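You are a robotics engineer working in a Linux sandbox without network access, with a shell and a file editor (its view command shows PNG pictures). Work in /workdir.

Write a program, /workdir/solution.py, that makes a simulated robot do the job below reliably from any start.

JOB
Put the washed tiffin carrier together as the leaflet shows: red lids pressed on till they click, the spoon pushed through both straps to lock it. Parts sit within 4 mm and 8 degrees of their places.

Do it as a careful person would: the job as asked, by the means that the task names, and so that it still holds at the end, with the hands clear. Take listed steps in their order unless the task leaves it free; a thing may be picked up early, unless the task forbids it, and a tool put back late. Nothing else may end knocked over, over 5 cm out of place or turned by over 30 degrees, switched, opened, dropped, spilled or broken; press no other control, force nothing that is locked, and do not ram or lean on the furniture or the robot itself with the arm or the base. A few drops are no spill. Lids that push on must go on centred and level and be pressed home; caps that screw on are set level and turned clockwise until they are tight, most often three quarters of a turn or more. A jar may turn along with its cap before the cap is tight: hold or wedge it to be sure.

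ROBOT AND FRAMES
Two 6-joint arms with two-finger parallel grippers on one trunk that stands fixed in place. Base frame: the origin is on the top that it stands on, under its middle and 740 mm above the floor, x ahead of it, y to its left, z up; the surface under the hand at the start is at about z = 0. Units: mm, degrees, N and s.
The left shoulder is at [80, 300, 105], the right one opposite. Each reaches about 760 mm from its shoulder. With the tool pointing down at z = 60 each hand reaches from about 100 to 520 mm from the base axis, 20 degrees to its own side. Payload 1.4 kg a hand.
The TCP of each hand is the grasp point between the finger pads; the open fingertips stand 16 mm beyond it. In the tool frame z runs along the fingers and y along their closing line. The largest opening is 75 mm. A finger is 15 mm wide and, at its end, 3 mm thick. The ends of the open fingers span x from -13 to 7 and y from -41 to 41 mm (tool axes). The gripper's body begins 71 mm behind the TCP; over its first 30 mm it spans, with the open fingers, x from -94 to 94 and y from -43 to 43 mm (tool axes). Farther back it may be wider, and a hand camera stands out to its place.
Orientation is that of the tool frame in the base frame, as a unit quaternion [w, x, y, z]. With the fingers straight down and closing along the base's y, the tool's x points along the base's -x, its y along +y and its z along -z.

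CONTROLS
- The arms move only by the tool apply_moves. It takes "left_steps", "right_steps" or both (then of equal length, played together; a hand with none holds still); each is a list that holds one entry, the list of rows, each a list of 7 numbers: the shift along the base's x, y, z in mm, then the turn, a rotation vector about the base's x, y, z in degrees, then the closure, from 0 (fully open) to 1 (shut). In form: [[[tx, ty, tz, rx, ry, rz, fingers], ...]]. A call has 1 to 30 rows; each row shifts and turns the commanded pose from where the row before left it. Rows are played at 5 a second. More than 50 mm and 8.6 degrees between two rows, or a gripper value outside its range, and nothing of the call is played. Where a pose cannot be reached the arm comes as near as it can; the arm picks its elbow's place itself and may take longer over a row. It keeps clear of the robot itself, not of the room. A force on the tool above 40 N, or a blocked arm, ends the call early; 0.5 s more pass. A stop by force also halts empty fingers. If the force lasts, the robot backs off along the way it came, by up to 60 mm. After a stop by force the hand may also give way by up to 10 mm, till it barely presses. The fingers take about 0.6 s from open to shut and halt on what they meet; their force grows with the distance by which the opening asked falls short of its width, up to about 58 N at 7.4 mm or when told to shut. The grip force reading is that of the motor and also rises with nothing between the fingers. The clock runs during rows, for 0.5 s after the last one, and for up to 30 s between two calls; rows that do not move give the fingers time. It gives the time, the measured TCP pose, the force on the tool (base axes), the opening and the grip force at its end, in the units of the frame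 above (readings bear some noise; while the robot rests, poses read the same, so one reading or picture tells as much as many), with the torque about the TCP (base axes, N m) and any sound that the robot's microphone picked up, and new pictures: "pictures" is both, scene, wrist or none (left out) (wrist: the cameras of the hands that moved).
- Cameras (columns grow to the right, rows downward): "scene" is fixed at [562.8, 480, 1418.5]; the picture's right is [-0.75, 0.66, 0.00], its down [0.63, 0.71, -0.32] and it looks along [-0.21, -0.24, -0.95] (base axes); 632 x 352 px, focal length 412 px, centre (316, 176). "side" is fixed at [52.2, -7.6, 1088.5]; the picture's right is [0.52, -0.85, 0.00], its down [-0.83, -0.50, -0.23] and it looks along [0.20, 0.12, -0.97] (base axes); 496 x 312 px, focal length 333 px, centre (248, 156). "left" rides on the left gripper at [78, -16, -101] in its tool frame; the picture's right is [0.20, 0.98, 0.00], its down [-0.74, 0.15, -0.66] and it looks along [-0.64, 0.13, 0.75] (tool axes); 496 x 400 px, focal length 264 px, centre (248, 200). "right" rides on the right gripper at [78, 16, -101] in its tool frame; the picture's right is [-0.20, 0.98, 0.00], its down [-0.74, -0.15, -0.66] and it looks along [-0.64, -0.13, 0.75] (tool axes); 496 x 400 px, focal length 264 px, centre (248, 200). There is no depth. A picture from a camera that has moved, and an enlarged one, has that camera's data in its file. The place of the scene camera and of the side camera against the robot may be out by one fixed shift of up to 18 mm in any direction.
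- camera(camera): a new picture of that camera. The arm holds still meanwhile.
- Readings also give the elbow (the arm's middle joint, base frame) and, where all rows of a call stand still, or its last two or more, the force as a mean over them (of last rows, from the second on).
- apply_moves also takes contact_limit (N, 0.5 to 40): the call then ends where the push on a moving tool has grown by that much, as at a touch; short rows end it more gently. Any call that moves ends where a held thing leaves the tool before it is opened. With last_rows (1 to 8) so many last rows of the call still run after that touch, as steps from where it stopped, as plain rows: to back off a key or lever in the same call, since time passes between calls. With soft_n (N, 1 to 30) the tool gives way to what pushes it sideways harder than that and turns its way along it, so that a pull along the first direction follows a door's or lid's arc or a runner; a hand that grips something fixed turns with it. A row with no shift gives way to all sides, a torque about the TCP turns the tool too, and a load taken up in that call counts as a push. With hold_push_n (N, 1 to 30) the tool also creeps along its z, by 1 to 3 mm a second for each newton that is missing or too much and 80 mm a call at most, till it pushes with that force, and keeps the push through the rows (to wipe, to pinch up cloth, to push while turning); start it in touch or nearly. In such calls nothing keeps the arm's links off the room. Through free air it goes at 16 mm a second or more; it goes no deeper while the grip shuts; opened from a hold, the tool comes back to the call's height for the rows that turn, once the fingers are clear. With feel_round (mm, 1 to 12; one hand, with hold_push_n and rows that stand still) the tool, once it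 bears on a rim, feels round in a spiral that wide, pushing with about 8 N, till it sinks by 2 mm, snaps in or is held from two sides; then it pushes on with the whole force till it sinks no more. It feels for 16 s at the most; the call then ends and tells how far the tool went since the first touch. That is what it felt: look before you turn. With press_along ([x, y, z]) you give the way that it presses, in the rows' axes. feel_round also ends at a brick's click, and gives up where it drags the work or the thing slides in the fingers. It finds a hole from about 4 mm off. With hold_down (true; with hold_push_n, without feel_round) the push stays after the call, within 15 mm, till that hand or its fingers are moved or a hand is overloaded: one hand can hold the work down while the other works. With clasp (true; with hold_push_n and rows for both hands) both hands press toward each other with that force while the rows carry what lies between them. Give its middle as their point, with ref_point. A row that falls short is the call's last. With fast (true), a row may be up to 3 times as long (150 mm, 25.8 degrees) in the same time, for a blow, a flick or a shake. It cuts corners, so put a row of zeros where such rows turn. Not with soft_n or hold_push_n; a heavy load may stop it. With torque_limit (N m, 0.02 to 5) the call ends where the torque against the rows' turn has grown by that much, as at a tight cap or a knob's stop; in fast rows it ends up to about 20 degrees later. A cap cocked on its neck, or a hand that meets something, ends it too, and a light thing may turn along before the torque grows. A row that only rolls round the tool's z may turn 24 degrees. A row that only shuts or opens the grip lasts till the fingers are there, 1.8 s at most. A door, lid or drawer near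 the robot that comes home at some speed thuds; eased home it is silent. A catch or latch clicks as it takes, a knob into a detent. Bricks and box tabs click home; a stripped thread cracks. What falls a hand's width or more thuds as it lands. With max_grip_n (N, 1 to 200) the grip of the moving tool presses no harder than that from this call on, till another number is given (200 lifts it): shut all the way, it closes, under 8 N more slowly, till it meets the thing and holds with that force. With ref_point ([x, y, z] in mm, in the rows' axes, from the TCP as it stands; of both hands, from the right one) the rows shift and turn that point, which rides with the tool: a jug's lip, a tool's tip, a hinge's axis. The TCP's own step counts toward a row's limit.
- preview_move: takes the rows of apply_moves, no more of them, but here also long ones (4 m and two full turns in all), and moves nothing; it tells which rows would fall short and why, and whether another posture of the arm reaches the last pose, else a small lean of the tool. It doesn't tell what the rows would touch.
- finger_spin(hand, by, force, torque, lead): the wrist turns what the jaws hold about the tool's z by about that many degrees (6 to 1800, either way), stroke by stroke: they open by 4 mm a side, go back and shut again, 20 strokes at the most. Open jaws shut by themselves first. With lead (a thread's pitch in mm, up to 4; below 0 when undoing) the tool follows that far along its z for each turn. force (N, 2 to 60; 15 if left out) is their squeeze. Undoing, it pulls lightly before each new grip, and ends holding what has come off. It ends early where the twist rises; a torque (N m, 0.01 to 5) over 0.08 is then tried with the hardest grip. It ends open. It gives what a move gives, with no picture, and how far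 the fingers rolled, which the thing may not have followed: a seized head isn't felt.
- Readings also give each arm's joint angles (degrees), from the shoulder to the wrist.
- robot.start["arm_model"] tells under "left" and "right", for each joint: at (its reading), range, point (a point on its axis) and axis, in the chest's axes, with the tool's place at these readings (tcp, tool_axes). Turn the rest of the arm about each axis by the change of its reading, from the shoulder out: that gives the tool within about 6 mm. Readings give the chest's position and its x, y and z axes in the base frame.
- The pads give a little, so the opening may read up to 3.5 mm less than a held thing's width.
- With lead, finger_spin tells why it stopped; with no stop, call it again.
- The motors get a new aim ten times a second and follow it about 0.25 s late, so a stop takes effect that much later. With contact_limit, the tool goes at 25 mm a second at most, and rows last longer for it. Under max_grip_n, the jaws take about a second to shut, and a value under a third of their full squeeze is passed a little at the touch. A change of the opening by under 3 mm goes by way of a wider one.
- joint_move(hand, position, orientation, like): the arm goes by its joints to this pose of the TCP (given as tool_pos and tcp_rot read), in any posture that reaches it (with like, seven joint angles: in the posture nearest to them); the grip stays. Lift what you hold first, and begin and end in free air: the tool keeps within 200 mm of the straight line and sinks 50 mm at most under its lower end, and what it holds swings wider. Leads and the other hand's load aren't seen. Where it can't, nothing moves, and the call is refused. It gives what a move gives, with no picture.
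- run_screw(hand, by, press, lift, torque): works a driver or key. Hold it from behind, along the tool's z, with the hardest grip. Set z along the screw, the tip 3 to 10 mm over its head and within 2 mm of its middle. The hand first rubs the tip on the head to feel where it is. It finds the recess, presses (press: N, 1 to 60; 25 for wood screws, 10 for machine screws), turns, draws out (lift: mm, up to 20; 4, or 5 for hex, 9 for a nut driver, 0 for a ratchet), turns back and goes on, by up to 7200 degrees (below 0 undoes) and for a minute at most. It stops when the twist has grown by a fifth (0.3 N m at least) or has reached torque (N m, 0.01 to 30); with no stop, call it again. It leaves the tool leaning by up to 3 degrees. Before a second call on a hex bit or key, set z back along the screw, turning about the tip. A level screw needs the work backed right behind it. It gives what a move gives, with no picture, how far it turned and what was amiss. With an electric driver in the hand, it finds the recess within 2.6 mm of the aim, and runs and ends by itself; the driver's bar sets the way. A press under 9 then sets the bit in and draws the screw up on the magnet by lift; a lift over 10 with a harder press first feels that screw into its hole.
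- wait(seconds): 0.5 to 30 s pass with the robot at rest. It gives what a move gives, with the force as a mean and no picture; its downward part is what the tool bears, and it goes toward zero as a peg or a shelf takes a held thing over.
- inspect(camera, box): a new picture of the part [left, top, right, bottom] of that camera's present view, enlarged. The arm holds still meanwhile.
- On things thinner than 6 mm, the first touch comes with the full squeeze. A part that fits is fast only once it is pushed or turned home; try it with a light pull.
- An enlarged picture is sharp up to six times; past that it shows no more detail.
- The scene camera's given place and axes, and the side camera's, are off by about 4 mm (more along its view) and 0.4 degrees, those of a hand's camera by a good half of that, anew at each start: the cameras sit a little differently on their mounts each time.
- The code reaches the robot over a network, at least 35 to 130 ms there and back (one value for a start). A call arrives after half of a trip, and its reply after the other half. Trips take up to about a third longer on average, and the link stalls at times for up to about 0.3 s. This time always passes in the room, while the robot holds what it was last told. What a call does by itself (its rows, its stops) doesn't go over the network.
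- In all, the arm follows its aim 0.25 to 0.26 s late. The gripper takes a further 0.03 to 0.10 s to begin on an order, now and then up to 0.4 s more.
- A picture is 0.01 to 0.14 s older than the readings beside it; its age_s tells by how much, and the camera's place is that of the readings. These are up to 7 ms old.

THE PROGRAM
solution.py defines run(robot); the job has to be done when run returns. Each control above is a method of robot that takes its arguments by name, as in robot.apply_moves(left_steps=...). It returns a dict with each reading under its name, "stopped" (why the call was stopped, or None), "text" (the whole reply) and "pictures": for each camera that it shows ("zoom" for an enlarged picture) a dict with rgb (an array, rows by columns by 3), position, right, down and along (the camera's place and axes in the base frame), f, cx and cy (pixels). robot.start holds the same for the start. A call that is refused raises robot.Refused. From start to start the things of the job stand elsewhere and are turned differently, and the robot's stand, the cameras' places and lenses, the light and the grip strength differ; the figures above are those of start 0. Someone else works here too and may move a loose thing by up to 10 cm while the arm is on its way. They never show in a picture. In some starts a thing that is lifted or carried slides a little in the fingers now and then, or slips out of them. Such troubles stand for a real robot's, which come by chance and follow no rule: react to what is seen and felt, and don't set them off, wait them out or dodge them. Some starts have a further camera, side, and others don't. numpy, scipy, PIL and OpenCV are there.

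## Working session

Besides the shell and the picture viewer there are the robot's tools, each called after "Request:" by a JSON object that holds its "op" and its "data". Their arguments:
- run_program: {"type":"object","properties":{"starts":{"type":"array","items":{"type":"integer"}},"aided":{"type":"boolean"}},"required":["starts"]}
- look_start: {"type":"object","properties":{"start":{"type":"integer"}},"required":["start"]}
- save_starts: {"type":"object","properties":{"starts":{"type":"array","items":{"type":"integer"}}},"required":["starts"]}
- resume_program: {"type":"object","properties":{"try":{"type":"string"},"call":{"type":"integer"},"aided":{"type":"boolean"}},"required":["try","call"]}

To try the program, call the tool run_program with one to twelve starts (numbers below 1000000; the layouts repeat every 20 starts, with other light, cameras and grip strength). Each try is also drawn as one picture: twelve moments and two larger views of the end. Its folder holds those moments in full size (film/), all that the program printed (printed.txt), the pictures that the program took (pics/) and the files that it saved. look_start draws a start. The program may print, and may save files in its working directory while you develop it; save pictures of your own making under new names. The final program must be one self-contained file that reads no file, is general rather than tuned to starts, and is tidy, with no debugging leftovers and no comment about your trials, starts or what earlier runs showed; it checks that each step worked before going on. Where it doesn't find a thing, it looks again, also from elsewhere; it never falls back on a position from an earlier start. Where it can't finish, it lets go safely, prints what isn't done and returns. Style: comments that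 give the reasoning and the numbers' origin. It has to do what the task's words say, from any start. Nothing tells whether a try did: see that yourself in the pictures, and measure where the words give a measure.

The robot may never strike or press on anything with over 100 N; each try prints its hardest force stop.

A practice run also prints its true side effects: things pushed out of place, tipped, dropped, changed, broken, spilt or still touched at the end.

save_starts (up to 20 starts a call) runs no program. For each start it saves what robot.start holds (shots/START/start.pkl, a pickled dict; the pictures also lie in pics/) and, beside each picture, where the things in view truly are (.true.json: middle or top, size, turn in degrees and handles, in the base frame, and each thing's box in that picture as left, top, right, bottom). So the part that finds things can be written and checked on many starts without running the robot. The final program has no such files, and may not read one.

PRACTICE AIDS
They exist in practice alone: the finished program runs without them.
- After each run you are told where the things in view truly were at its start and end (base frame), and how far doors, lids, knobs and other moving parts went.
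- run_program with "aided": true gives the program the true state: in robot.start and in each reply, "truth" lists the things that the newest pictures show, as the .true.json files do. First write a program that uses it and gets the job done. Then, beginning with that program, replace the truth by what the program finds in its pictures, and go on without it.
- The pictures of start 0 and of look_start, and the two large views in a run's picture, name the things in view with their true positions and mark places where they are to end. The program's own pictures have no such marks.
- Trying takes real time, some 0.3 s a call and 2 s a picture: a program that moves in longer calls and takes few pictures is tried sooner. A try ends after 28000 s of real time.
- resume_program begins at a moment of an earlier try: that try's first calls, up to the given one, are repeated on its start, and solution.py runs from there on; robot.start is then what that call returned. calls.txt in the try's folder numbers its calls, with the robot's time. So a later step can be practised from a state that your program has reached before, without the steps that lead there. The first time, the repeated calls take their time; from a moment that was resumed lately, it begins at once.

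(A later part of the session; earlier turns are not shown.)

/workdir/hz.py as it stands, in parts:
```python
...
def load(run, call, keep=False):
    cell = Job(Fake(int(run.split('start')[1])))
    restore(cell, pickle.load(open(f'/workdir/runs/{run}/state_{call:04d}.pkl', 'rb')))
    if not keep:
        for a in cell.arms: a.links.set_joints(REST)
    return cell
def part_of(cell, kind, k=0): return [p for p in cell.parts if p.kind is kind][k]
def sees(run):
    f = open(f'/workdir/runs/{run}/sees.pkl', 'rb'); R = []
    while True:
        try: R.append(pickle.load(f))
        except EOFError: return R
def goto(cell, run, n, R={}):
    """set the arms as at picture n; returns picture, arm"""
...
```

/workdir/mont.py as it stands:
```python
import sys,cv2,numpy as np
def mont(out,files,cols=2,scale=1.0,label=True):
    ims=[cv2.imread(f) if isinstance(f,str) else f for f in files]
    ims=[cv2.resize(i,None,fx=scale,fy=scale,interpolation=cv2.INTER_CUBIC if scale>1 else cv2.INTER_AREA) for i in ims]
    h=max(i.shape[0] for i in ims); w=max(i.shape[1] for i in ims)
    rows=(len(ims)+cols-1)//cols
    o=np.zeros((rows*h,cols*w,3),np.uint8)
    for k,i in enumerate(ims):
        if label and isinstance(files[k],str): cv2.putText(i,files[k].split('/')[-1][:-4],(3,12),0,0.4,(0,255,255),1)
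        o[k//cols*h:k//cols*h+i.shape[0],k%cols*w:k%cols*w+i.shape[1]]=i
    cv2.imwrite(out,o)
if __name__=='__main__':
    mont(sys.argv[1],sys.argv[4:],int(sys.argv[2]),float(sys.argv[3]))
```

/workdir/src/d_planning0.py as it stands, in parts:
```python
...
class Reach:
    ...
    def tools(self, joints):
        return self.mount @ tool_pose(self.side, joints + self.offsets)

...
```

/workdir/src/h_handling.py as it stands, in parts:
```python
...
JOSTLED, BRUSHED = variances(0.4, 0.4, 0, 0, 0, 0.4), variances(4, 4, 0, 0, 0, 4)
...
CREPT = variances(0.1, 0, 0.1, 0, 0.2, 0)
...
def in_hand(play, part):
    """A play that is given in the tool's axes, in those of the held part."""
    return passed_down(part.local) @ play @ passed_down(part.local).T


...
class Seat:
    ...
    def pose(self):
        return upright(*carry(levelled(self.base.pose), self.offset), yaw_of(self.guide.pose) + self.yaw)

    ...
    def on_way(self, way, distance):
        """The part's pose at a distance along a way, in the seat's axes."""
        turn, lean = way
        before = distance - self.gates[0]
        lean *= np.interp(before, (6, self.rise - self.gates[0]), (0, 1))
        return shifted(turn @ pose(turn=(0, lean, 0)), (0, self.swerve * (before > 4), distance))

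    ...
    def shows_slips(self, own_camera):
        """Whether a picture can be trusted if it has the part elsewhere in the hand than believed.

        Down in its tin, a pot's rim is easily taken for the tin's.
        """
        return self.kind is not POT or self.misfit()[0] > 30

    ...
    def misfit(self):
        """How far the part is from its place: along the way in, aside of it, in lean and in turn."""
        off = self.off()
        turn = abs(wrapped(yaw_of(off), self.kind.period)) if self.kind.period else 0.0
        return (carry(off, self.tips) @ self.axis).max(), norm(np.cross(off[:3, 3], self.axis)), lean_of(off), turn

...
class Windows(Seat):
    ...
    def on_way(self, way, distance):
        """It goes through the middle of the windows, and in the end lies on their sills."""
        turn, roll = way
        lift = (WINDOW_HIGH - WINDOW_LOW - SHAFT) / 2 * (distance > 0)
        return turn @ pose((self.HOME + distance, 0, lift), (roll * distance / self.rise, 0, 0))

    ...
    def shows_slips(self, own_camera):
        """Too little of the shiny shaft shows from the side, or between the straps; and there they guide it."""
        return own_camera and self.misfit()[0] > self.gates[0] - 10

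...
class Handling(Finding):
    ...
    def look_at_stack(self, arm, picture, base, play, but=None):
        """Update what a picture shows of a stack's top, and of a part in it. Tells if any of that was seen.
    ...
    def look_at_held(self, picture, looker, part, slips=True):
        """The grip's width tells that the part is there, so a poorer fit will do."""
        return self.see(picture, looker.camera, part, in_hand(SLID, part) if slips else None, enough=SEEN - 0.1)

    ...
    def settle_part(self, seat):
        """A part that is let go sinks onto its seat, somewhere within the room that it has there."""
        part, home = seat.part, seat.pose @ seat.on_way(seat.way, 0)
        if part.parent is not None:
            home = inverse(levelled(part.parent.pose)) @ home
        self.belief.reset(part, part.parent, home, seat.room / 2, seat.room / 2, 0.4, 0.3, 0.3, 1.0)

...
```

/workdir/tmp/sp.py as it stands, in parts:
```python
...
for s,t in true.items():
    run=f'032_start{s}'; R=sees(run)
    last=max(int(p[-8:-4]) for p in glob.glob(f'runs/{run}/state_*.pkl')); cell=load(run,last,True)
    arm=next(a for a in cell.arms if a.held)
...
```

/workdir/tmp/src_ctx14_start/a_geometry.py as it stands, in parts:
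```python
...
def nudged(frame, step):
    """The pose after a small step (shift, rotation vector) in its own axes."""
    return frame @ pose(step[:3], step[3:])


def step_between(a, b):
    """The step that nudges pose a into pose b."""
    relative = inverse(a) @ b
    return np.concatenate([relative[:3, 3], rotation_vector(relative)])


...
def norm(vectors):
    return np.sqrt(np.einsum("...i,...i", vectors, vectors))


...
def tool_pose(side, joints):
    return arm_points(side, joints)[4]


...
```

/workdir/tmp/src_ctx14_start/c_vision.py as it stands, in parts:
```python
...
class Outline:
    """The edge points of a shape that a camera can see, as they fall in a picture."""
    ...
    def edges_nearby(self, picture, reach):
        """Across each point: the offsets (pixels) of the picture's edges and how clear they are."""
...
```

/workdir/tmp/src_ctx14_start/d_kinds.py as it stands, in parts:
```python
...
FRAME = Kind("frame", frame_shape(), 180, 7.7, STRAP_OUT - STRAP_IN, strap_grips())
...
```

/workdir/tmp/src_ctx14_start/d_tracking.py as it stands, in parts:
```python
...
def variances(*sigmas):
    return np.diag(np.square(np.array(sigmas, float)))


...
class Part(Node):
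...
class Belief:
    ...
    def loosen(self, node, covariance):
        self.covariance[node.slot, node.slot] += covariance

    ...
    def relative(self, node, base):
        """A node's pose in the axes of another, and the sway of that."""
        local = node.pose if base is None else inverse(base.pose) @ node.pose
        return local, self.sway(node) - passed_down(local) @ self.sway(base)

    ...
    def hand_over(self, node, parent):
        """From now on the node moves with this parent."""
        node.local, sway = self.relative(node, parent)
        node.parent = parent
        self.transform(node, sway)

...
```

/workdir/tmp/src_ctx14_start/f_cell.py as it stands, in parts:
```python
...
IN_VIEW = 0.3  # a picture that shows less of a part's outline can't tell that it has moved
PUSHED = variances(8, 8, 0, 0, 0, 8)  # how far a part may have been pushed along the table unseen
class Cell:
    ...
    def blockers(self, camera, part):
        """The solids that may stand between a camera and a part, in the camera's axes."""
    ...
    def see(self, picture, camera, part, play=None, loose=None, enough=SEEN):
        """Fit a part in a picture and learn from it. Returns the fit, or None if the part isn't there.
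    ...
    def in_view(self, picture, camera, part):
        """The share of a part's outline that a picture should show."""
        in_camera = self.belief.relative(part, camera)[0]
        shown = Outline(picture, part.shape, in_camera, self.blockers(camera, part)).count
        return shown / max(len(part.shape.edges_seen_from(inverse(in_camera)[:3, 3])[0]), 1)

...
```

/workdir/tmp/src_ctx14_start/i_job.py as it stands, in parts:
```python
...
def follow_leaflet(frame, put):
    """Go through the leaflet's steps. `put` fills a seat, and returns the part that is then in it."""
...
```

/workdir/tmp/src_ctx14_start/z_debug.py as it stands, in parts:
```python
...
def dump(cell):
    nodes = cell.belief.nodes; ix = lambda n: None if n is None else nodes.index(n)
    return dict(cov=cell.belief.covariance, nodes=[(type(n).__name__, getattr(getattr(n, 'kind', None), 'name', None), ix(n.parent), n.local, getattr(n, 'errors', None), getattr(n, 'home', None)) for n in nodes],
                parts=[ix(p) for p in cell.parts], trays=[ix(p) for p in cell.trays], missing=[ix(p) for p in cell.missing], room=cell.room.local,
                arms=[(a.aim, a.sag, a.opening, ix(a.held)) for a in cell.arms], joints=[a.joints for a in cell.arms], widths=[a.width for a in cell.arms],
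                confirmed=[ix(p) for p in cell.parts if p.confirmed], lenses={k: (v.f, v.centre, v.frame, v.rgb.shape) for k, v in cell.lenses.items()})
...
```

```bash
cd /workdir; sed -n 95,200p src/f_cell.py
```

```text
        way = reach.route(arm.joints, goal)
        if way is None:
            raise Trouble(f"no free way for the {arm.name} arm")
        postures, arm.sag = [], np.zeros(6)  # what the joints give is another in each posture
        for a, b in zip(way, way[1:]):
            # Rows stay well under 50 mm and 8.6 degrees, and are shorter where there is little room.
            # They are halved at either end, and a row of rest follows, lest the trailing arm cut the corner.
            joints = np.linspace(a, b, 11)
            pace = np.clip(reach.clearance(joints[1:-1]).mean() / ROOMY, 0.3, 0.8 if arm.held else 1.0)
            tools = tool_pose(arm.side, joints)
            steps = inverse(tools[:-1]) @ tools[1:]
            count = int(10 * max(norm(steps[:, :3, 3]).max() / 44, norm(rotation_vector(steps)).max() / 7.8) / pace) + 1
            shares = np.append(np.arange(count) + 0.5, [count, count]) / count
            postures += list(a + shares[:, None] * (b - a))
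        ended = self.play(arm, postures)
        if ended:
            raise Trouble(f"the {arm.name} arm was stopped on its way: {ended}")
        # The rows are steps, so an error in the reckoning of the aim would stay. In free air the joints trail
        # their aim by their friction, give or take 4 mm in all; the more is left over, the surer it is an error.
        excess = arm.aim - arm.joints - STICKING * np.clip(postures[-1] - postures[-min(len(postures), 4)], -1, 1)
        arm.aim = arm.aim - np.interp(arm.swing(excess), (4, 8), (0.25, 1)) * excess

    def rest(self, arm):
        posture = FOLDED if arm.held else REST
        if norm((arm.joints - posture) * MM_PER_DEGREE) > 60:
            self.travel(arm, posture)

    def glide(self, arm, tool, point=(0, 0, 0), slack=0.3, **options):
        """Make a short move toward a true pose of the tool, so that above all `point` gets to its place.

        The wrist's joints stick most, and each of their jerks throws the tool a millimetre off. So
        they stay as they are while they are right within `slack` degrees, and the three big joints
        make up for that. Each joint is aimed ahead by its friction; what is then left is taken for sag.
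        """
        exact = arm.joints_to(tool)
        if joint_room(exact) < -4:
            raise Trouble(f"the {arm.name} arm can't reach that far")
        start = arm.joints
        moving = np.abs(exact - start) > [0, 0, 0, slack, slack, slack]
        goal = np.where(moving, exact, start)
        places = carry(tool_pose(arm.side, np.vstack([exact, goal + np.eye(4, 6, -1)])), [point])[:, 0]
        goal[:3] += np.linalg.solve((places[2:] - places[1]).T, places[0] - places[1])
        ahead = np.clip((goal - start) * [0.25, 0.25, 0.25, 9, 9, 9], -STICKING, STICKING)
        step = step_between(*tool_pose(arm.side, np.array([start, goal])))
        count = int(max(norm(step[:3]) / 8, norm(step[3:]) / 4)) + 1
        ended = self.play(arm, list(np.linspace(start, goal, count + 1)[1:] + ahead + arm.sag), **options)
        if not ended and norm(arm.force) < 16:
            sag = arm.sag + 0.4 * moving * (goal - arm.joints)
            arm.sag = sag * MOST_SAG / max(arm.swing(sag), MOST_SAG)
        return ended

    def settle(self, arm, tool, tolerance, point=(0, 0, 0), slack=0.5, tries=6):
        """Glide till a point of the tool is within the tolerance of its place; its height counts half."""
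        misses = []
        while True:
            shift, turn = arm.miss(tool, point)
            misses.append(norm(shift * (1, 1, 0.5)))
            if len(misses) > tries or (misses[-1] < tolerance and norm(turn) < 1.6 * slack):
                break
            ended = self.glide(arm, tool, point, slack)
            if ended:
                raise Trouble(f"the {arm.name} hand was stopped: {ended}")
        if min(misses) > tolerance + 2:
            raise Trouble(f"the {arm.name} hand doesn't get to where it is sent")

    # ---- looking

    def snap(self, name, box=None):
        if box is None:
            return Picture(self.robot.camera(camera=name)["pictures"][name])
        return Picture(self.robot.inspect(camera=name, box=[int(side) for side in box])["pictures"]["zoom"])

    def photograph(self, arm, *parts, settled=False, focus=None):
        """A picture of these parts, or of what is near a focus, enlarged to about two pixels a millimetre."""
        if not settled:
            self.pause()
        lens, size = self.lenses[arm.name], np.array(self.lenses[arm.name].rgb.shape[1::-1])
        points = np.vstack([carry(part.pose, part.shape.points[::5]) for part in parts])
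        if focus is not None:
            points = np.vstack([focus, points[norm(points - focus) < 125]])
        points = carry(inverse(arm.camera.pose), points)
        distance = max(points[:, 2].min(), 50)
        doubt = max(np.sqrt(np.trace(self.belief.doubt(part, arm.camera)[:3, :3])) for part in parts)
        low, high = np.clip(bounds_of(lens.pixels(points), (12 + 2 * doubt) * lens.f / distance), 0, size)
        share = max(((high - low) / size).max(), lens.f / distance / 2.2)
        if share > 0.75:
            return self.snap(arm.name)
        corner = np.clip((low + high - share * size) / 2, 0, size * (1 - share))
        return self.snap(arm.name, [*corner, *(corner + share * size)])

    def blockers(self, camera, part):
        """The solids that may stand between a camera and a part, in the camera's axes."""
        solids = self.stand + [other.solid for other in self.parts if other is not part]
        if self.room and part is not self.room:
            solids.append(Placed(self.room.shape.solids[0], self.room.pose))  # the leaflet
        for arm in self.arms:
            solids += arm.fingers() + [Placed(RAIL, arm.tool.pose)] if camera.rides_on(arm.camera) else arm.solids()
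        low, high = np.array([solid.bounds for solid in solids]).transpose(1, 0, 2)
        ends = carry(part.pose, bounds_of(part.shape.points))
        near = segment_gap((low + high) / 2, camera.place, ends.mean(axis=0)) < (norm(high - low) + norm(ends[1] - ends[0])) / 2
        back = inverse(camera.pose)
        return [(solid, back) for solid, chosen in zip(solids, near) if chosen]

    def see_fingers(self, arm, picture):
        """The fingers' outline tells how the camera sits on its mount."""
        guess, doubt = self.belief.relative(arm.tool, arm.camera)[0], self.belief.doubt(arm.tool, arm.camera) + FIT_FLOOR
```

```bash
cd /workdir; for s in 70 71 72 73 74 75 76 77 78 79; do echo "== $s"; tail -n 12 runs/032_start$s/log.txt | grep -E "spoon|after" | cut -c1-140; done
```

```text
== 70
[1300 1613s]   see 1300 spoon: OK 0.64/1/128 [-0.2 -0.1  0.2  0.   0.1 -0. ] sd [0.4 0.  0.4]
[1301 1613s]   see 1301 spoon: OK 0.71/2/188 [ 0.1  0.1 -0.4  0.  -0.2 -0. ] sd [0.5 0.4 0.3]
[1308 1626s]   see 1308 spoon: OK 0.66/3/124 [-0.4  1.9 -0.1  0.1  0.1 -0.1] sd [1.1 1.1 0.8]
[1308 1626s]    after True [-0.12  0.86  0.1   0.02]
== 71
[1310 1638s]   see 1310 spoon: OK 0.73/3/190 [ 0.7  0.1 -0.1  0.1 -0.2 -0. ] sd [0.6 0.3 0.4]
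[1317 1652s]   see 1317 spoon: NO 0.47/1/128 [ 1.   0.3 -0.4 -0.  -0.   0.3] sd [1.1 1.1 0.9]
[1320 1655s]   see 1320 spoon: OK 0.64/2/145 [ 0.1 -0.8 -0.2  0.   0.2 -0. ] sd [0.9 0.8 0.5]
[1320 1655s]    after True [0.13 0.8  0.15 0.01]
== 72
[1594 1869s]   see 1594 spoon: OK 0.79/0/163 [ 0.1 -0.   0.1  0.   0.1 -0. ] sd [0.5 0.4 0.3]
[1604 1885s]   see 1604 spoon: OK 0.70/13/152 [-2.8  0.3  1.6  0.  -0.3 -0.4] sd [1.  1.1 0.8]
[1604 1885s]    after True [-1.43  0.42  0.38  0.41]
== 73
[1304 1567s]   see 1304 spoon: OK 0.75/2/185 [-0.  -0.   0.1  0.  -0.2  0. ] sd [0.4 0.3 0.4]
[1310 1578s]   see 1310 spoon: NO 0.57/9/155 [-2.1  0.5  1.4  0.  -0.3  0.1] sd [1.  1.  0.7]
[1313 1584s]   see 1313 spoon: OK 0.76/7/203 [-1.2  0.3  0.4  0.1 -0.1  1.9] sd [0.8 0.9 0.5]
[1313 1584s]    after True [-1.07  0.43  0.14  1.82]
== 74
[1396 1713s]   see 1396 spoon: OK 0.75/5/186 [ 0.2  0.  -0.1  0.  -0.4  0. ] sd [0.6 0.4 0.3]
[1405 1728s]   see 1405 spoon: OK 0.67/1/153 [ 0.   1.7 -0.3  0.1  0.1  0.1] sd [1.4 1.5 1.3]
[1405 1728s]    after True [0.03 0.43 0.06 0.25]
== 75
[1486 1810s]   see 1486 spoon: OK 0.70/1/186 [ 0.   0.1 -0.1  0.1  0.1 -0. ] sd [0.4 0.4 0.3]
[1493 1824s]   see 1493 spoon: NO 0.59/1/141 [-0.7  0.5  0.   0.1  0.1 -0.4] sd [1.1 1.1 0.8]
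[1496 1828s]   see 1496 spoon: OK 0.83/1/195 [-0.2  0.2  0.1  0.  -0.2  0.7] sd [0.8 0.9 0.5]
[1496 1828s]    after True [-0.21  0.18  0.17  0.68]
== 76
[1245 1572s]   see 1245 spoon: OK 0.62/1/139 [-0.1  0.1 -0.2 -0.  -0.1 -0. ] sd [0.6 0.  0.4]
[1246 1572s]   see 1246 spoon: OK 0.75/1/149 [ 0.1  0.  -0.2 -0.  -0.1  0. ] sd [0.5 0.3 0.4]
[1253 1584s]   see 1253 spoon: OK 0.81/4/119 [ 0.9  1.6 -0.6  0.2  0.1 -0.2] sd [1.  1.  0.7]
[1253 1584s]    after True [0.51 0.86 0.12 0.08]
== 77
[1100 1453s]   see 1100 spoon: OK 0.80/5/154 [-0.4  0.1  0.3  0.1 -0.2  0.1] sd [0.4 0.3 0.4]
[1108 1466s]   see 1108 spoon: OK 0.64/2/108 [ 0.8 -0.6 -0.6 -0.1 -0.   0. ] sd [1.  1.  0.7]
[1108 1466s]    after True [0.47 0.37 0.04 0.02]
== 78
[1259 1532s]   see 1259 spoon: NO 0.45/1/149 [ 0.  -0.5  0.8 -0.  -0.  -0.1] sd [1.  1.1 0.8]
[1262 1535s]   see 1262 spoon: NO 0.56/4/125 [-0.7 -1.4 -0.1  0.1 -0.1 -0. ] sd [0.9 0.8 0.5]
[1265 1540s]   see 1265 spoon: OK 0.64/1/186 [-0.2 -0.3 -0.1 -0.   0.   0.8] sd [0.8 0.9 0.5]
[1265 1540s]    after True [-0.21  0.34  0.04  0.74]
== 79
[1183 1443s]   see 1183 spoon: OK 0.57/1/101 [-0.2  0.1 -0.1  0.  -0.1  0. ] sd [0.5 0.  0.4]
[1184 1443s]   see 1184 spoon: OK 0.74/3/157 [ 0.4 -0.   0.4 -0.1 -0.1 -0. ] sd [0.5 0.4 0.4]
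[1191 1455s]   see 1191 spoon: OK 0.66/2/109 [ 1.1 -0.3 -0.4 -0.   0.2 -0. ] sd [1.  1.  0.7]
[1191 1455s]    after True [0.64 0.23 0.2  0.05]
```

```bash
cd /workdir; cat > tmp/sp2.py <<'E'
import sys; sys.path.insert(0,'/workdir')
import hz
from hz import *
hz.say=lambda *a:None
true=dict(zip(range(70,80),(13,14,11,8,13,12,13,13,13,14)))
modes={'now':lambda d:2*(14<d<85),'sched':lambda d:np.interp(d,(25,85),(0.3,2.2))*(14<d<85),'early':lambda d:2*(50<d<90)+.4*(d<=50),'flat1':lambda d:1.0*(14<d<90)}
for s in map(int,sys.argv[1:]):
  t=true[s]
  for mode,fn in modes.items():
    run=f'032_start{s}'; R=sees(run)
    last=max(int(p[-8:-4]) for p in glob.glob(f'runs/{run}/state_*.pkl')); cell=load(run,last,True)
    arm=next(a for a in cell.arms if a.held); part=arm.held; frame=part_of(cell,FRAME)
    R=[r for r in R if r['n']>last]; sp=[r for r in R if r['kind']=='spoon']
    w=[r for r in sp if r['cam']!=arm.name]; end=w[-1]; first=w[0]['n']-1
    seats=[]
    def put(seat): seats.append(seat); return Part(seat.kind,None,np.eye(4))
    follow_leaflet(frame,put); seat=seats[-1]; seat.part=part
    seat.choice=int(np.argmin([norm(step_between(seat.pose@seat.on_way(wy,0),end['pose'])) for wy in seat.ways])); 
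    out=[]
    for n in sorted({r['n'] for r in R if r['n']<=end['n']}):
        p,looker=goto(cell,run,n); kinds=[r['kind'] for r in R if r['n']==n]
        if n<first:
            if 'spoon' in kinds: cell.look_at_held(p,looker,part)
            else: cell.look_at_stack(looker,p,frame,PUSHED)
            continue
        if looker is arm: cell.belief.loosen(part,in_hand(CREPT,part))
        else:
            cell.look_at_stack(looker,p,frame,BRUSHED); cell.belief.loosen(part,variances(fn(seat.misfit()[0]),0,0,0,0,0))
        if cell.in_view(p,looker.camera,part)>IN_VIEW/2: cell.look_at_held(p,looker,part,seat.shows_slips(looker is arm))
        if looker is arm: cell.look_at_stack(looker,p,frame,BRUSHED)
        else: out.append(seat.misfit()[0])
    after=[]
    if mode=='now':
        cell.belief.hand_over(part,frame); arm.held=None; cell.settle_part(seat)
        for n in sorted({r['n'] for r in sp if r['n']>end['n']}):
            p,looker=goto(cell,run,n); cell.settle_part(seat)
            cell.look_at_stack(looker,p,frame,BRUSHED,but=part); f=cell.see(p,looker.camera,part,variances(3,0,0,0,0,0),enough=0.3)
            after.append((n,f and round(f.support,2),round(seat.misfit()[0]+12.3-t,1)))
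    print(s,mode,'final err %.1f'%(out[-1]+12.3-t),np.round(out[-8:],1),after,flush=True)
E
(python3 tmp/sp2.py 70 71 72 73 74 > tmp/o1.txt 2>&1 & python3 tmp/sp2.py 75 76 77 78 79 > tmp/o2.txt 2>&1; wait); cat tmp/o1.txt tmp/o2.txt
```

```text
70 now final err -0.8 [83.  60.9 42.7 26.3 25.7 19.2  8.3 -0.1] [(1308, 0.68, np.float64(-0.7))]
70 sched final err -0.6 [83.3 61.8 42.8 26.  25.7 19.2  8.4  0.1] []
70 early final err -0.6 [83.  60.9 42.6 25.9 25.5 19.1  8.4  0.1] []
70 flat1 final err -1.1 [80.4 59.  40.9 25.4 25.8 19.1  8.1 -0.4] []
71 now final err 0.7 [89.  71.6 58.9 40.8 25.8 23.1 18.5  2.4] [(1317, 0.41, np.float64(-0.7)), (1320, 0.6, np.float64(-1.4))]
71 sched final err 0.6 [89.  73.3 58.3 41.  24.2 23.6 18.6  2.3] []
71 early final err 0.6 [88.9 73.4 59.1 41.  24.  23.5 18.5  2.3] []
71 flat1 final err -0.5 [88.7 71.6 58.  40.8 23.6 23.2 17.   1.2] []
72 now final err -0.4 [73.1 59.7 41.7 28.3 28.1 19.3  7.6 -1.7] [(1604, 0.71, np.float64(-0.3))]
72 sched final err -4.6 [73.1 56.1 36.9 21.9 22.3 13.6  2.9 -5.9] []
72 early final err -2.1 [76.7 61.1 40.8 25.  24.9 16.3  5.1 -3.4] []
72 flat1 final err -6.5 [72.7 56.  36.9 20.1 20.  11.2  0.5 -7.8] []
73 now final err -1.7 [72.4 56.7 38.8 26.3 27.6 12.1  2.2 -6. ] [(1310, 0.53, np.float64(2.8)), (1313, 0.76, np.float64(3.2))]
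73 sched final err -1.2 [76.7 59.8 43.  28.8 29.  12.4  2.5 -5.5] []
73 early final err -1.1 [78.7 60.9 43.3 28.9 29.  13.   3.  -5.4] []
73 flat1 final err -0.9 [74.5 58.8 42.9 28.9 29.2 13.5  3.2 -5.2] []
74 now final err 0.1 [79.9 61.2 43.1 26.4 26.  18.5 11.   0.8] [(1405, 0.65, np.float64(-0.9))]
74 sched final err -1.2 [80.  61.3 42.6 25.3 25.4 18.5  9.6 -0.5] []
74 early final err 0.0 [79.9 61.2 42.6 25.3 25.5 18.6 11.1  0.7] []
74 flat1 final err -0.1 [79.8 61.3 42.6 25.8 25.9 18.8 11.1  0.6] []
75 now final err -0.7 [83.3 62.4 41.6 25.6 26.8 18.2  7.7 -1. ] [(1493, 0.61, np.float64(-0.0)), (1496, 0.82, np.float64(0.2))]
75 sched final err -0.7 [83.5 61.8 41.6 26.8 26.4 18.   7.7 -1. ] []
75 early final err -0.6 [83.3 62.4 41.6 26.2 25.9 17.8  7.7 -0.9] []
75 flat1 final err -0.8 [82.6 59.9 40.9 25.7 26.1 18.   7.6 -1.1] []
76 now final err -1.5 [79.8 61.7 41.6 25.4 26.3 17.4  7.2 -0.8] [(1253, 0.81, np.float64(-0.6))]
76 sched final err -1.2 [80.3 61.6 41.5 25.5 25.7 17.4  7.7 -0.5] []
76 early final err -1.7 [79.8 61.7 40.2 24.3 24.3 16.4  7.  -1. ] []
76 flat1 final err -1.5 [79.5 61.4 41.6 25.8 25.4 17.   7.3 -0.8] []
77 now final err -1.4 [42.6 24.3 24.2 23.  24.8 19.1  8.1 -0.7] [(1108, 0.66, np.float64(-0.2))]
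77 sched final err -1.2 [42.7 24.3 24.3 22.7 25.  18.7  8.2 -0.5] []
77 early final err -1.5 [42.7 24.3 24.3 22.8 25.  18.8  8.4 -0.8] []
77 flat1 final err -1.2 [42.7 24.4 24.1 22.6 24.7 18.9  8.4 -0.5] []
78 now final err -1.2 [74.1 56.6 41.4 26.1 25.9 19.4  9.2 -0.5] [(1259, 0.46, np.float64(-0.7)), (1262, 0.6, np.float64(-1.2)), (1265, 0.64, np.float64(-1.0))]
78 sched final err -1.2 [74.  56.5 41.4 26.7 26.6 19.4  9.2 -0.5] []
78 early final err -1.2 [74.2 56.5 41.3 26.5 26.3 19.2  9.1 -0.5] []
78 flat1 final err -1.3 [73.8 56.4 41.3 26.2 26.  19.1  9.  -0.6] []
79 now final err -0.9 [82.  61.3 44.7 25.7 25.4 23.2 12.   0.8] [(1191, 0.78, np.float64(-0.9))]
79 sched final err -0.5 [82.  61.4 44.4 25.3 25.2 23.1 12.3  1.2] []
79 early final err -0.3 [82.  61.3 44.1 25.3 25.3 23.1 12.4  1.4] []
79 flat1 final err -0.3 [81.6 61.2 44.3 25.6 25.3 23.3 12.4  1.4] []
```

```bash
cd /workdir; python3 crop.py 032_start73 1313:160:115:50 1313:370:100:40 1304:195:190:60 1304:470:240:40; cp tmp/a.png tmp/b.png; python3 crop.py 032_start75 1496:248:200:200 032_start73 1313:248:200:200 1310:248:200:200  032_start72 1604:248:200:200
```

```text
(no output)
```

View /workdir/tmp/b.png

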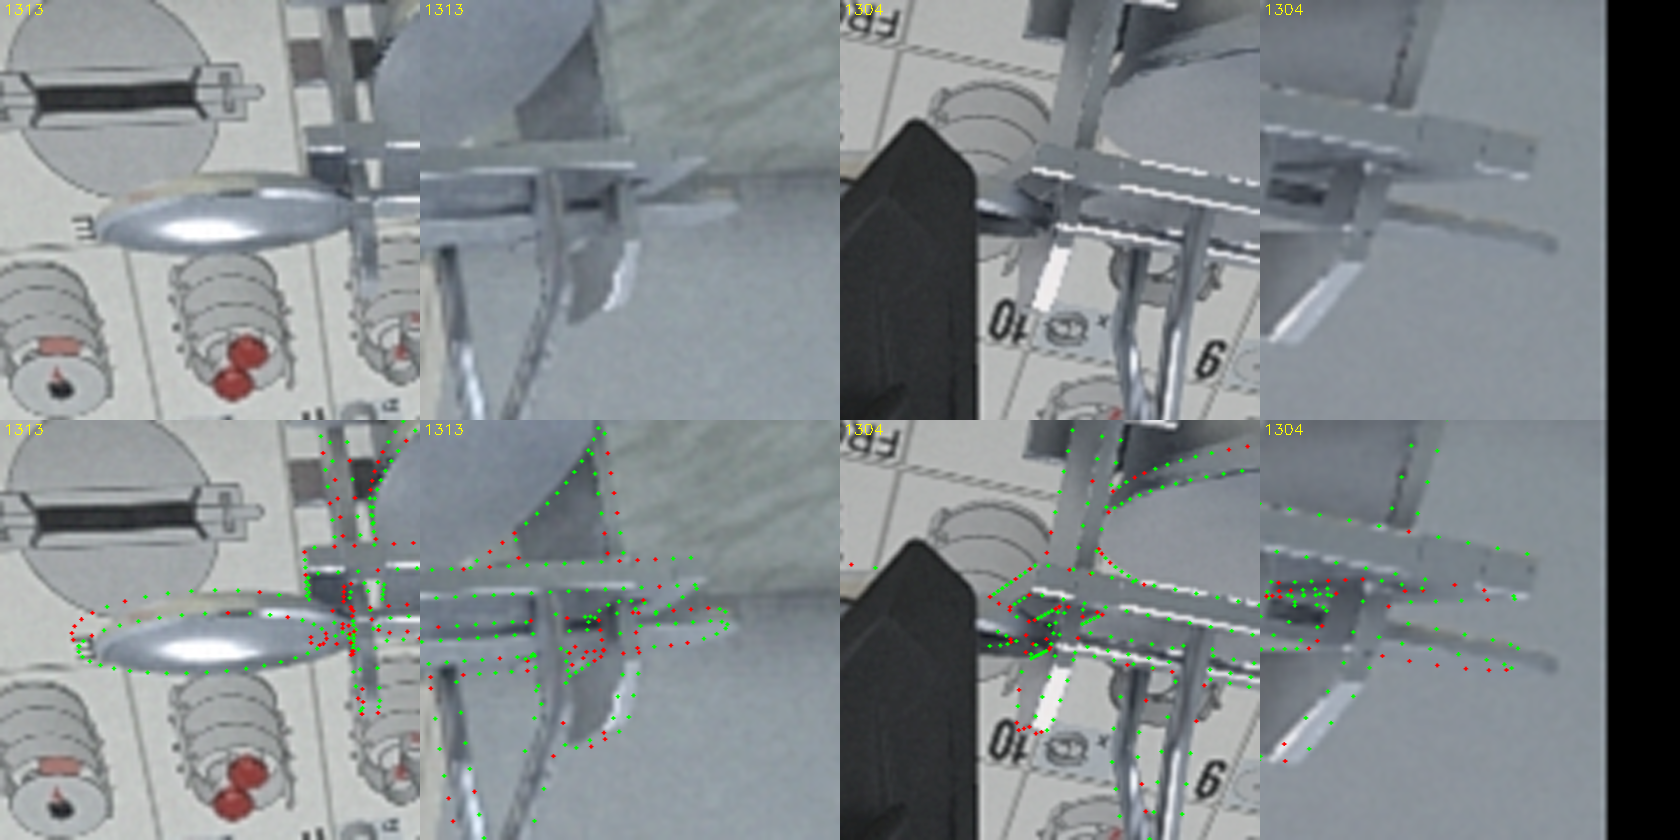

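View /workdir/tmp/a.png

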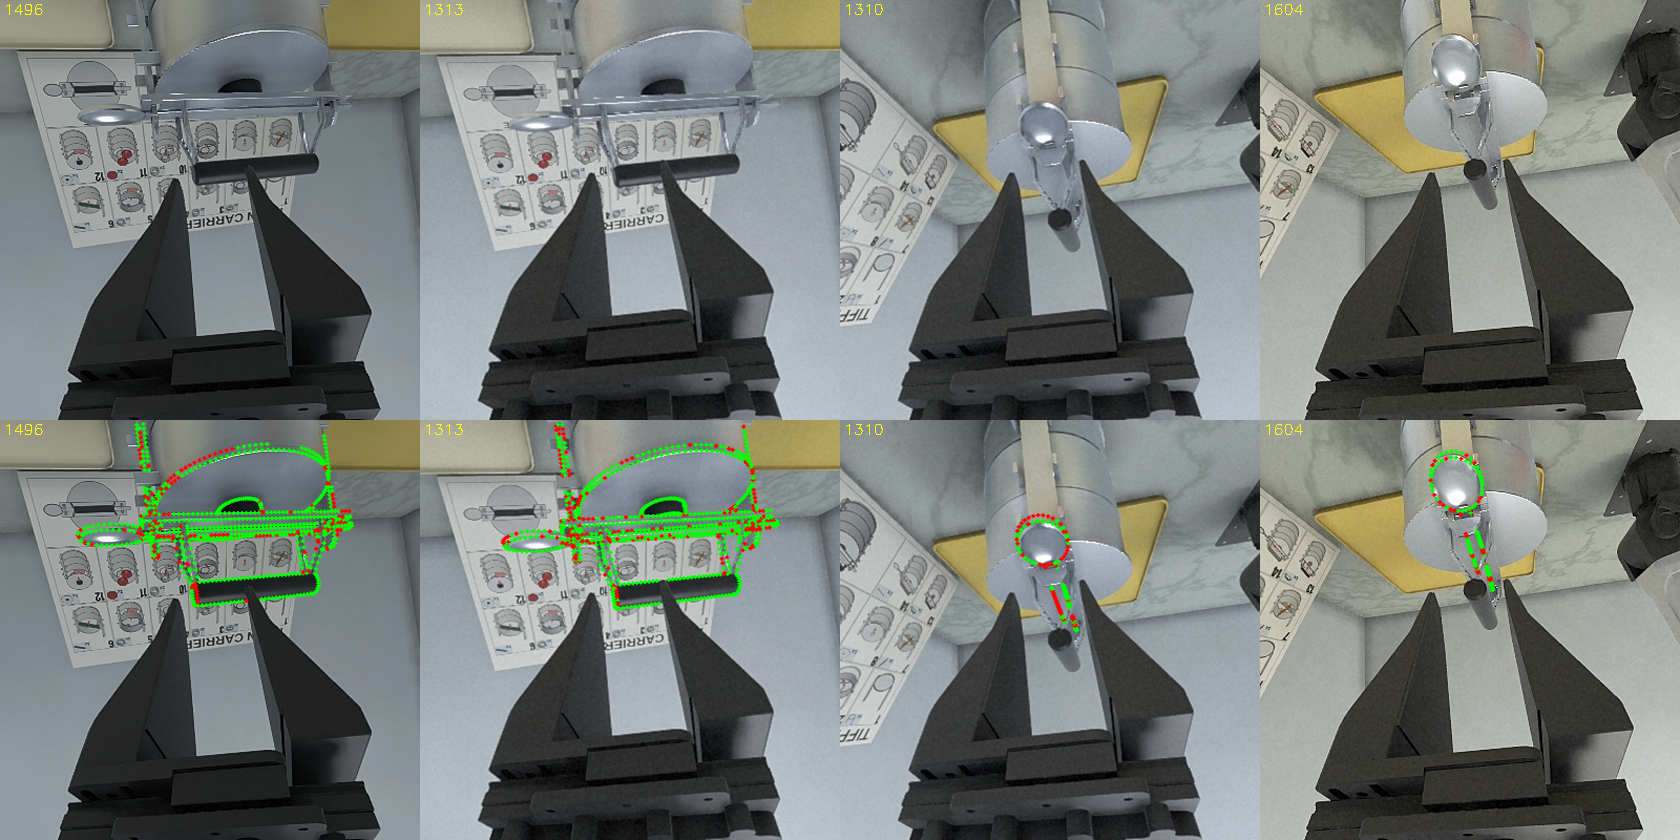

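```bash
cd /workdir; sed -n 200,296p src/f_cell.py; cat > tmp/sp3.py <<'E'
import sys; sys.path.insert(0,'/workdir')
import hz
from hz import *
hz.say=lambda *a:None
true=dict(zip(range(70,80),(13,14,11,8,13,12,13,13,13,14)))
SH=np.arange(-8,8.1,0.5)
for s in map(int,sys.argv[1:]):
    t=true[s]
    run=f'032_start{s}'; R=sees(run)
    last=max(int(p[-8:-4]) for p in glob.glob(f'runs/{run}/state_*.pkl')); cell=load(run,last,True)
    arm=next(a for a in cell.arms if a.held); part=arm.held; frame=part_of(cell,FRAME)
    R=[r for r in R if r['n']>last]; sp=[r for r in R if r['kind']=='spoon']
    w=[r for r in sp if r['cam']!=arm.name]; end=w[-1]; first=w[0]['n']-1
    seats=[]
    def put(seat): seats.append(seat); return Part(seat.kind,None,np.eye(4))
    follow_leaflet(frame,put); seat=seats[-1]; seat.part=part
    seat.choice=int(np.argmin([norm(step_between(seat.pose@seat.on_way(wy,0),end['pose'])) for wy in seat.ways])); 
    out=[]; curves=[]; tools=[]
    for n in sorted({r['n'] for r in R if r['n']<=end['n']}):
        p,looker=goto(cell,run,n); kinds=[r['kind'] for r in R if r['n']==n]
        if n<first:
            if 'spoon' in kinds: cell.look_at_held(p,looker,part)
            else: cell.look_at_stack(looker,p,frame,PUSHED)
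            continue
        if looker is arm: cell.belief.loosen(part,in_hand(CREPT,part))
        else: cell.look_at_stack(looker,p,frame,BRUSHED)
        if cell.in_view(p,looker.camera,part)>IN_VIEW/2: cell.look_at_held(p,looker,part,seat.shows_slips(looker is arm))
        if looker is arm: cell.look_at_stack(looker,p,frame,BRUSHED)
        else:
            out.append(seat.misfit()[0]); guess=cell.belief.relative(part,looker.camera)[0]; bl=cell.blockers(looker.camera,part); c=[]
            for dx in SH:
                o=Outline(p,part.shape,nudged(guess,(dx,0,0,0,0,0)),bl); off,cl=o.edges_nearby(p,3)
                c.append((o.points[:,0],o.across[:,0],norm(o.motion[:,:,0]),off,cl))
            curves.append(c); tools.append(tool_pose(arm.side,arm.joints)@part.local)
    pickle.dump((out,curves,t),open(f'tmp/curves{s}.pkl','wb')); print(s,'final err %.1f'%(out[-1]+12.3-t),np.round(out,1),flush=True)
E
(python3 tmp/sp3.py 70 71 72 73 74 > tmp/o1.txt 2>&1 & python3 tmp/sp3.py 75 76 77 78 79 > tmp/o2.txt 2>&1; wait); cat tmp/o1.txt tmp/o2.txt
cat > tmp/sp4.py <<'E'
import pickle,numpy as np
np.set_printoptions(suppress=True,linewidth=220,precision=1)
SH=np.arange(-8,8.1,0.5)
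for s in range(70,80):
    out,curves,t=pickle.load(open(f'tmp/curves{s}.pkl','rb')); need=t-12.3-out[-1]
    V=np.zeros(len(SH)); per=[]; run=[]
    for c in curves:
        v=np.array([((a/m)**2*((cl*np.exp(-.5*(off/1.0)**2)).max(1)-0.3)).sum() for x,a,m,off,cl in c])
        V=0.8*V+v; per.append(SH[np.argmax(v)]); run.append(SH[np.argmax(V-0.03*SH**2)])
    print(s,'need %.1f'%need,'per',np.array(per),'run',np.array(run),'peak',round(V.max()-np.median(V),1))
E
python3 tmp/sp4.py
```

```text
        guess, doubt = self.belief.relative(arm.tool, arm.camera)[0], self.belief.doubt(arm.tool, arm.camera) + FIT_FLOOR
        fit = fit_pose(picture, finger_edges(arm.width, arm.side), guess, doubt)
        if fit and fit.support > 0.45:
            self.belief.learn(arm.tool, arm.camera, fit.in_camera, fit.information, doubt)

    def see(self, picture, camera, part, play=None, loose=None, enough=SEEN):
        """Fit a part in a picture and learn from it. Returns the fit, or None if the part isn't there.

        If it doesn't fit well where it should be, it (or `loose`, on which it rides) may have
        shifted by `play`, a covariance in that one's axes.
        """
        def holds(fit, support):
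            return bool(fit) and fit.support >= support and fit.surprise < 30

        (guess, sway), blockers = self.belief.relative(part, camera), self.blockers(camera, part)
        doubt = self.belief.doubt(part, camera) + FIT_FLOOR
        fit = fit_pose(picture, part.shape, guess, doubt, blockers)
        if play is not None and not (holds(fit, 0.85) and fit.surprise < 10) and self.in_view(picture, camera, part) > IN_VIEW:
            sway = sway[:, (loose or part).slot]
            more = doubt + sway @ play @ sway.T
            wider = fit_pose(picture, part.shape, guess, more, blockers)
            # With this much freedom an outline always finds more to lie on, so it has to fit clearly better.
            to_beat = fit.score + (0.15 if holds(fit, enough) else 0.09) if fit else 0.0
            if holds(wider, max(enough + 0.03, SEEN)) and wider.count >= 45 and wider.score > to_beat:
                self.belief.loosen(loose or part, play)
                fit, doubt = wider, more
        if not holds(fit, enough):
            return None
        self.belief.learn(part, camera, fit.in_camera, fit.information, doubt)
        part.confirmed = True
        return fit

    def viewpoints(self, arm, spot, distances=(210, 290, 400), slopes=(20, 35, 50, 65, 80), askance=False):
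        """Free postures from which the hand's camera has a spot in view, just beyond the fingertips or beside what they hold."""
        tools = []
        for heading, slope, aside in itertools.product(range(0, 360, 20), slopes, (0, -24, 24) if arm.held or askance else [0]):
            # The camera looks 41 degrees ahead of the fingers; they leave its view free up to 8 degrees short of that.
            turn = hand_turn(heading + aside, 69 - slope)
            sight = rotation((0, 0, heading)) @ rotation((0, slope, 0)) @ [1, 0, 0]
            tools += [shifted(turn, spot - distance * sight - (turn @ arm.camera.local)[:3, 3]) for distance in distances]
        reach = self.reach_on_the_way(arm)
        tools = np.array(tools)
        tools = tools[(tools[:, 2, 3] > CLUTTER + 25) & (reach.room(reach.joints(tools)) > 6)]
        joints = reach.joints(tools)
        return joints[reach.clearance(joints) > 26]

    def in_view(self, picture, camera, part):
        """The share of a part's outline that a picture should show."""
        in_camera = self.belief.relative(part, camera)[0]
        shown = Outline(picture, part.shape, in_camera, self.blockers(camera, part)).count
        return shown / max(len(part.shape.edges_seen_from(inverse(in_camera)[:3, 3])[0]), 1)

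    def sights(self, arm, part, views):
        """For each posture: the share of a part that the hand's camera would see, and the camera's place in the part's axes."""
        shares, eyes, present = [], [], arm.joints
        for joints in views:
            arm.links.set_joints(joints)
            shares.append(self.in_view(self.lenses[arm.name], arm.camera, part))
            eyes.append(carry(inverse(part.pose), arm.camera.place))
        arm.links.set_joints(present)
        return np.array(shares), np.reshape(eyes, (-1, 3))

    def views_of(self, arm, part, near):
        """Postures from which a part shows well and from close by, the best first; `near` is where the arm goes next."""
        tool, reach = tool_pose(arm.side, near), self.reach_on_the_way(arm)
        back = unit(tool[:3, 0] * (1, 1, 0))
        views = joints_for(arm.side, np.array([shifted(tool, far * back + up * UP)
                                               for far in (50, 100, 160) for up in (-30, 0, 40)]))
        views = views[reach.room(views) > 2]
        views = np.vstack([views[reach.clearance(views) > 20], self.viewpoints(arm, carry(part.pose, (0, 0, part.kind.height / 2)))])
        views = views[np.argsort(norm((views - near) * MM_PER_DEGREE))[:60]]
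        shares, eyes = self.sights(arm, part, views)
        worths = np.minimum(shares, 0.75) - norm((views - near) * MM_PER_DEGREE) / 3000 - norm(eyes) / 2000
        return views[[k for k in np.argsort(-worths) if shares[k] > 0.2]]

    def calibrate(self, arm, frame):
        """Look at the frame and what stands round it from very different postures."""
        views = self.viewpoints(arm, carry(frame.pose, (0, 0, 60)), (270, 350, 430))
        taken = [views[np.argmin(norm((views - np.median(views, axis=0)) * MM_PER_DEGREE))]]
        # Should the frame have been moved since the survey, that mustn't be taken for an error of the cameras.
        self.belief.loosen(frame, variances(20, 20, 0, 0, 0, 10))
        sightings = 0
        for attempt in range(7):
            self.travel(arm, taken[-1])
            self.pause()
            picture = self.snap(arm.name)
            if self.see(picture, arm.camera, frame, PUSHED):
                sightings += 1
                for part in self.parts if sightings > 1 else ():
                    near = part.kind.radius and norm(part.place - arm.camera.place) < 450
                    if part is not frame and near and self.in_view(picture, arm.camera, part) > 0.7:
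                        self.see(picture, arm.camera, part, PUSHED, enough=0.7)
            if sightings == 4 or attempt - sightings >= 2:
                break
            taken.append(views[np.argmax(norm(views[:, None] - taken).min(axis=1))])
        if sightings < 2:
            raise Lost(frame)
70 final err -2.0 [177.  159.4 151.1 133.1 115.7  97.5  79.4  57.6  40.2  23.4  23.   17.3   6.9  -1.3]
71 final err 0.3 [176.8 158.7 152.6 136.7 120.9 104.7  89.   72.5  57.3  39.7  23.4  23.1  18.2   2. ]
72 final err -4.6 [177.  160.5 153.4 137.6 119.4 104.1  88.5  72.5  55.9  37.1  22.2  22.2  13.6   3.   -5.9]
73 final err -4.2 [174.3 159.2 151.5 134.7 119.8 103.6  88.2  72.8  55.7  38.6  24.7  25.    9.5  -0.6  -8.5]
74 final err -0.1 [174.1 154.6 149.2 131.7 113.8  95.8  79.5  61.4  42.6  25.   25.1  18.3  10.9   0.6]
75 final err -3.3 [174.4 158.6 151.9 132.6 116.5  97.4  79.9  57.8  39.3  24.   23.6  15.5   5.1  -3.6]
76 final err -1.4 [176.7 157.2 150.9 130.9 115.3  98.   78.8  60.7  40.6  25.   24.8  17.    7.5  -0.7]
77 final err -1.3 [179.6 157.5 150.2 133.  114.8  98.   79.7  60.2  42.6  24.2  24.2  22.7  25.1  18.8   8.2  -0.6]
78 final err -1.4 [172.  156.3 149.7 134.9 118.8 101.9  85.8  71.4  54.6  40.   25.7  25.9  18.9   9.   -0.7]
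79 final err -0.5 [175.2 159.2 152.1 134.2 116.3  97.8  80.2  59.3  42.9  24.6  24.7  23.   12.3   1.2]
70 need 2.0 per [-3.5  6.  -5.   4.5  2.  -4.5  4.   2.  -8.   4.5  5.   1.   0.5  5. ] run [0.5 0.5 0.5 0.5 0.5 1.5 1.5 2.  2.  0.5 4.  1.  1.  0.5] peak 3.4
71 need -0.3 per [ 1.  -3.  -5.5  1.   8.   0.5  2.5  0.5  0.5 -1.5  0.   0.   5.5  5.5] run [1.  0.5 0.5 1.  0.5 0.5 0.5 0.5 0.5 0.5 0.5 0.  0.5 0. ] peak 5.5
72 need 4.6 per [ 8.   0.  -7.5  5.5  6.   3.5  1.   6.  -5.5 -7.5  5.  -4.5 -3.5 -4.5 -4.5] run [-5.   0.   7.5  2.   6.   6.   2.   6.   6.   0.  -3.5 -4.5 -3.5 -3.5 -4.5] peak 3.6
73 need 4.2 per [-4.  -5.  -6.   0.   7.   1.   0.   3.  -2.  -7.  -8.  -8.  -6.   5.   2.5] run [ 0.   0.   0.   0.   0.   0.   0.   3.   3.   3.  -3.5  2.5  2.5 -6.5  2.5] peak 2.4
74 need 0.1 per [ 0.   1.5  6.5  3.   6.  -7.   0.5  0.  -0.5  1.5  1.   0.   0.   0.5] run [0.  0.  0.  0.  0.  1.5 0.5 0.5 0.5 0.5 1.  1.  0.  0. ] peak 7.2
75 need 3.3 per [-7.5  3.5  5.   5.   3.5  3.5  3.5  0.5  1.5  6.5  7.   4.   0.   2.5] run [ 0.5  0.5 -0.5 -0.5 -0.5  3.5  3.5  3.5  1.5  1.5  1.5  1.5  1.5  1.5] peak 3.5
76 need 1.4 per [-1.5 -2.5  1.   1.  -7.  -4.5 -2.5  0.5 -6.  -1.  -1.  -0.5 -6.5 -5.5] run [-1.5 -1.5 -1.5  1.   0.   1.   1.   1.   1.   0.5  1.   1.  -1.  -1.5] peak 1.3
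77 need 1.3 per [ 1.5 -3.5  3.5  1.5  1.   0.5  0.5  0.5  0.5  0.   0.   0.  -0.5  0.5  0.  -1. ] run [1.5 1.5 1.5 1.5 1.5 1.  0.5 0.5 0.5 0.5 0.  0.  0.  0.  0.  0. ] peak 14.5
78 need 1.4 per [-2.5  7.  -8.   4.   5.   0.5  2.   2.5 -1.   1.5  5.   5.   1.   0.   5. ] run [-2.5 -1.   0.  -1.  -1.  -1.   1.   3.  -1.   1.5  1.   5.   1.   1.   0. ] peak 4.4
79 need 0.5 per [ 7.  -5.   0.5  6.   2.5  4.   2.  -7.  -3.5 -3.  -3.5  0.5 -5.   1. ] run [-5.  -5.   3.5  7.   2.5  3.   2.5  2.5  2.   2.   2.   0.5  0.5  0.5] peak 2.4
```

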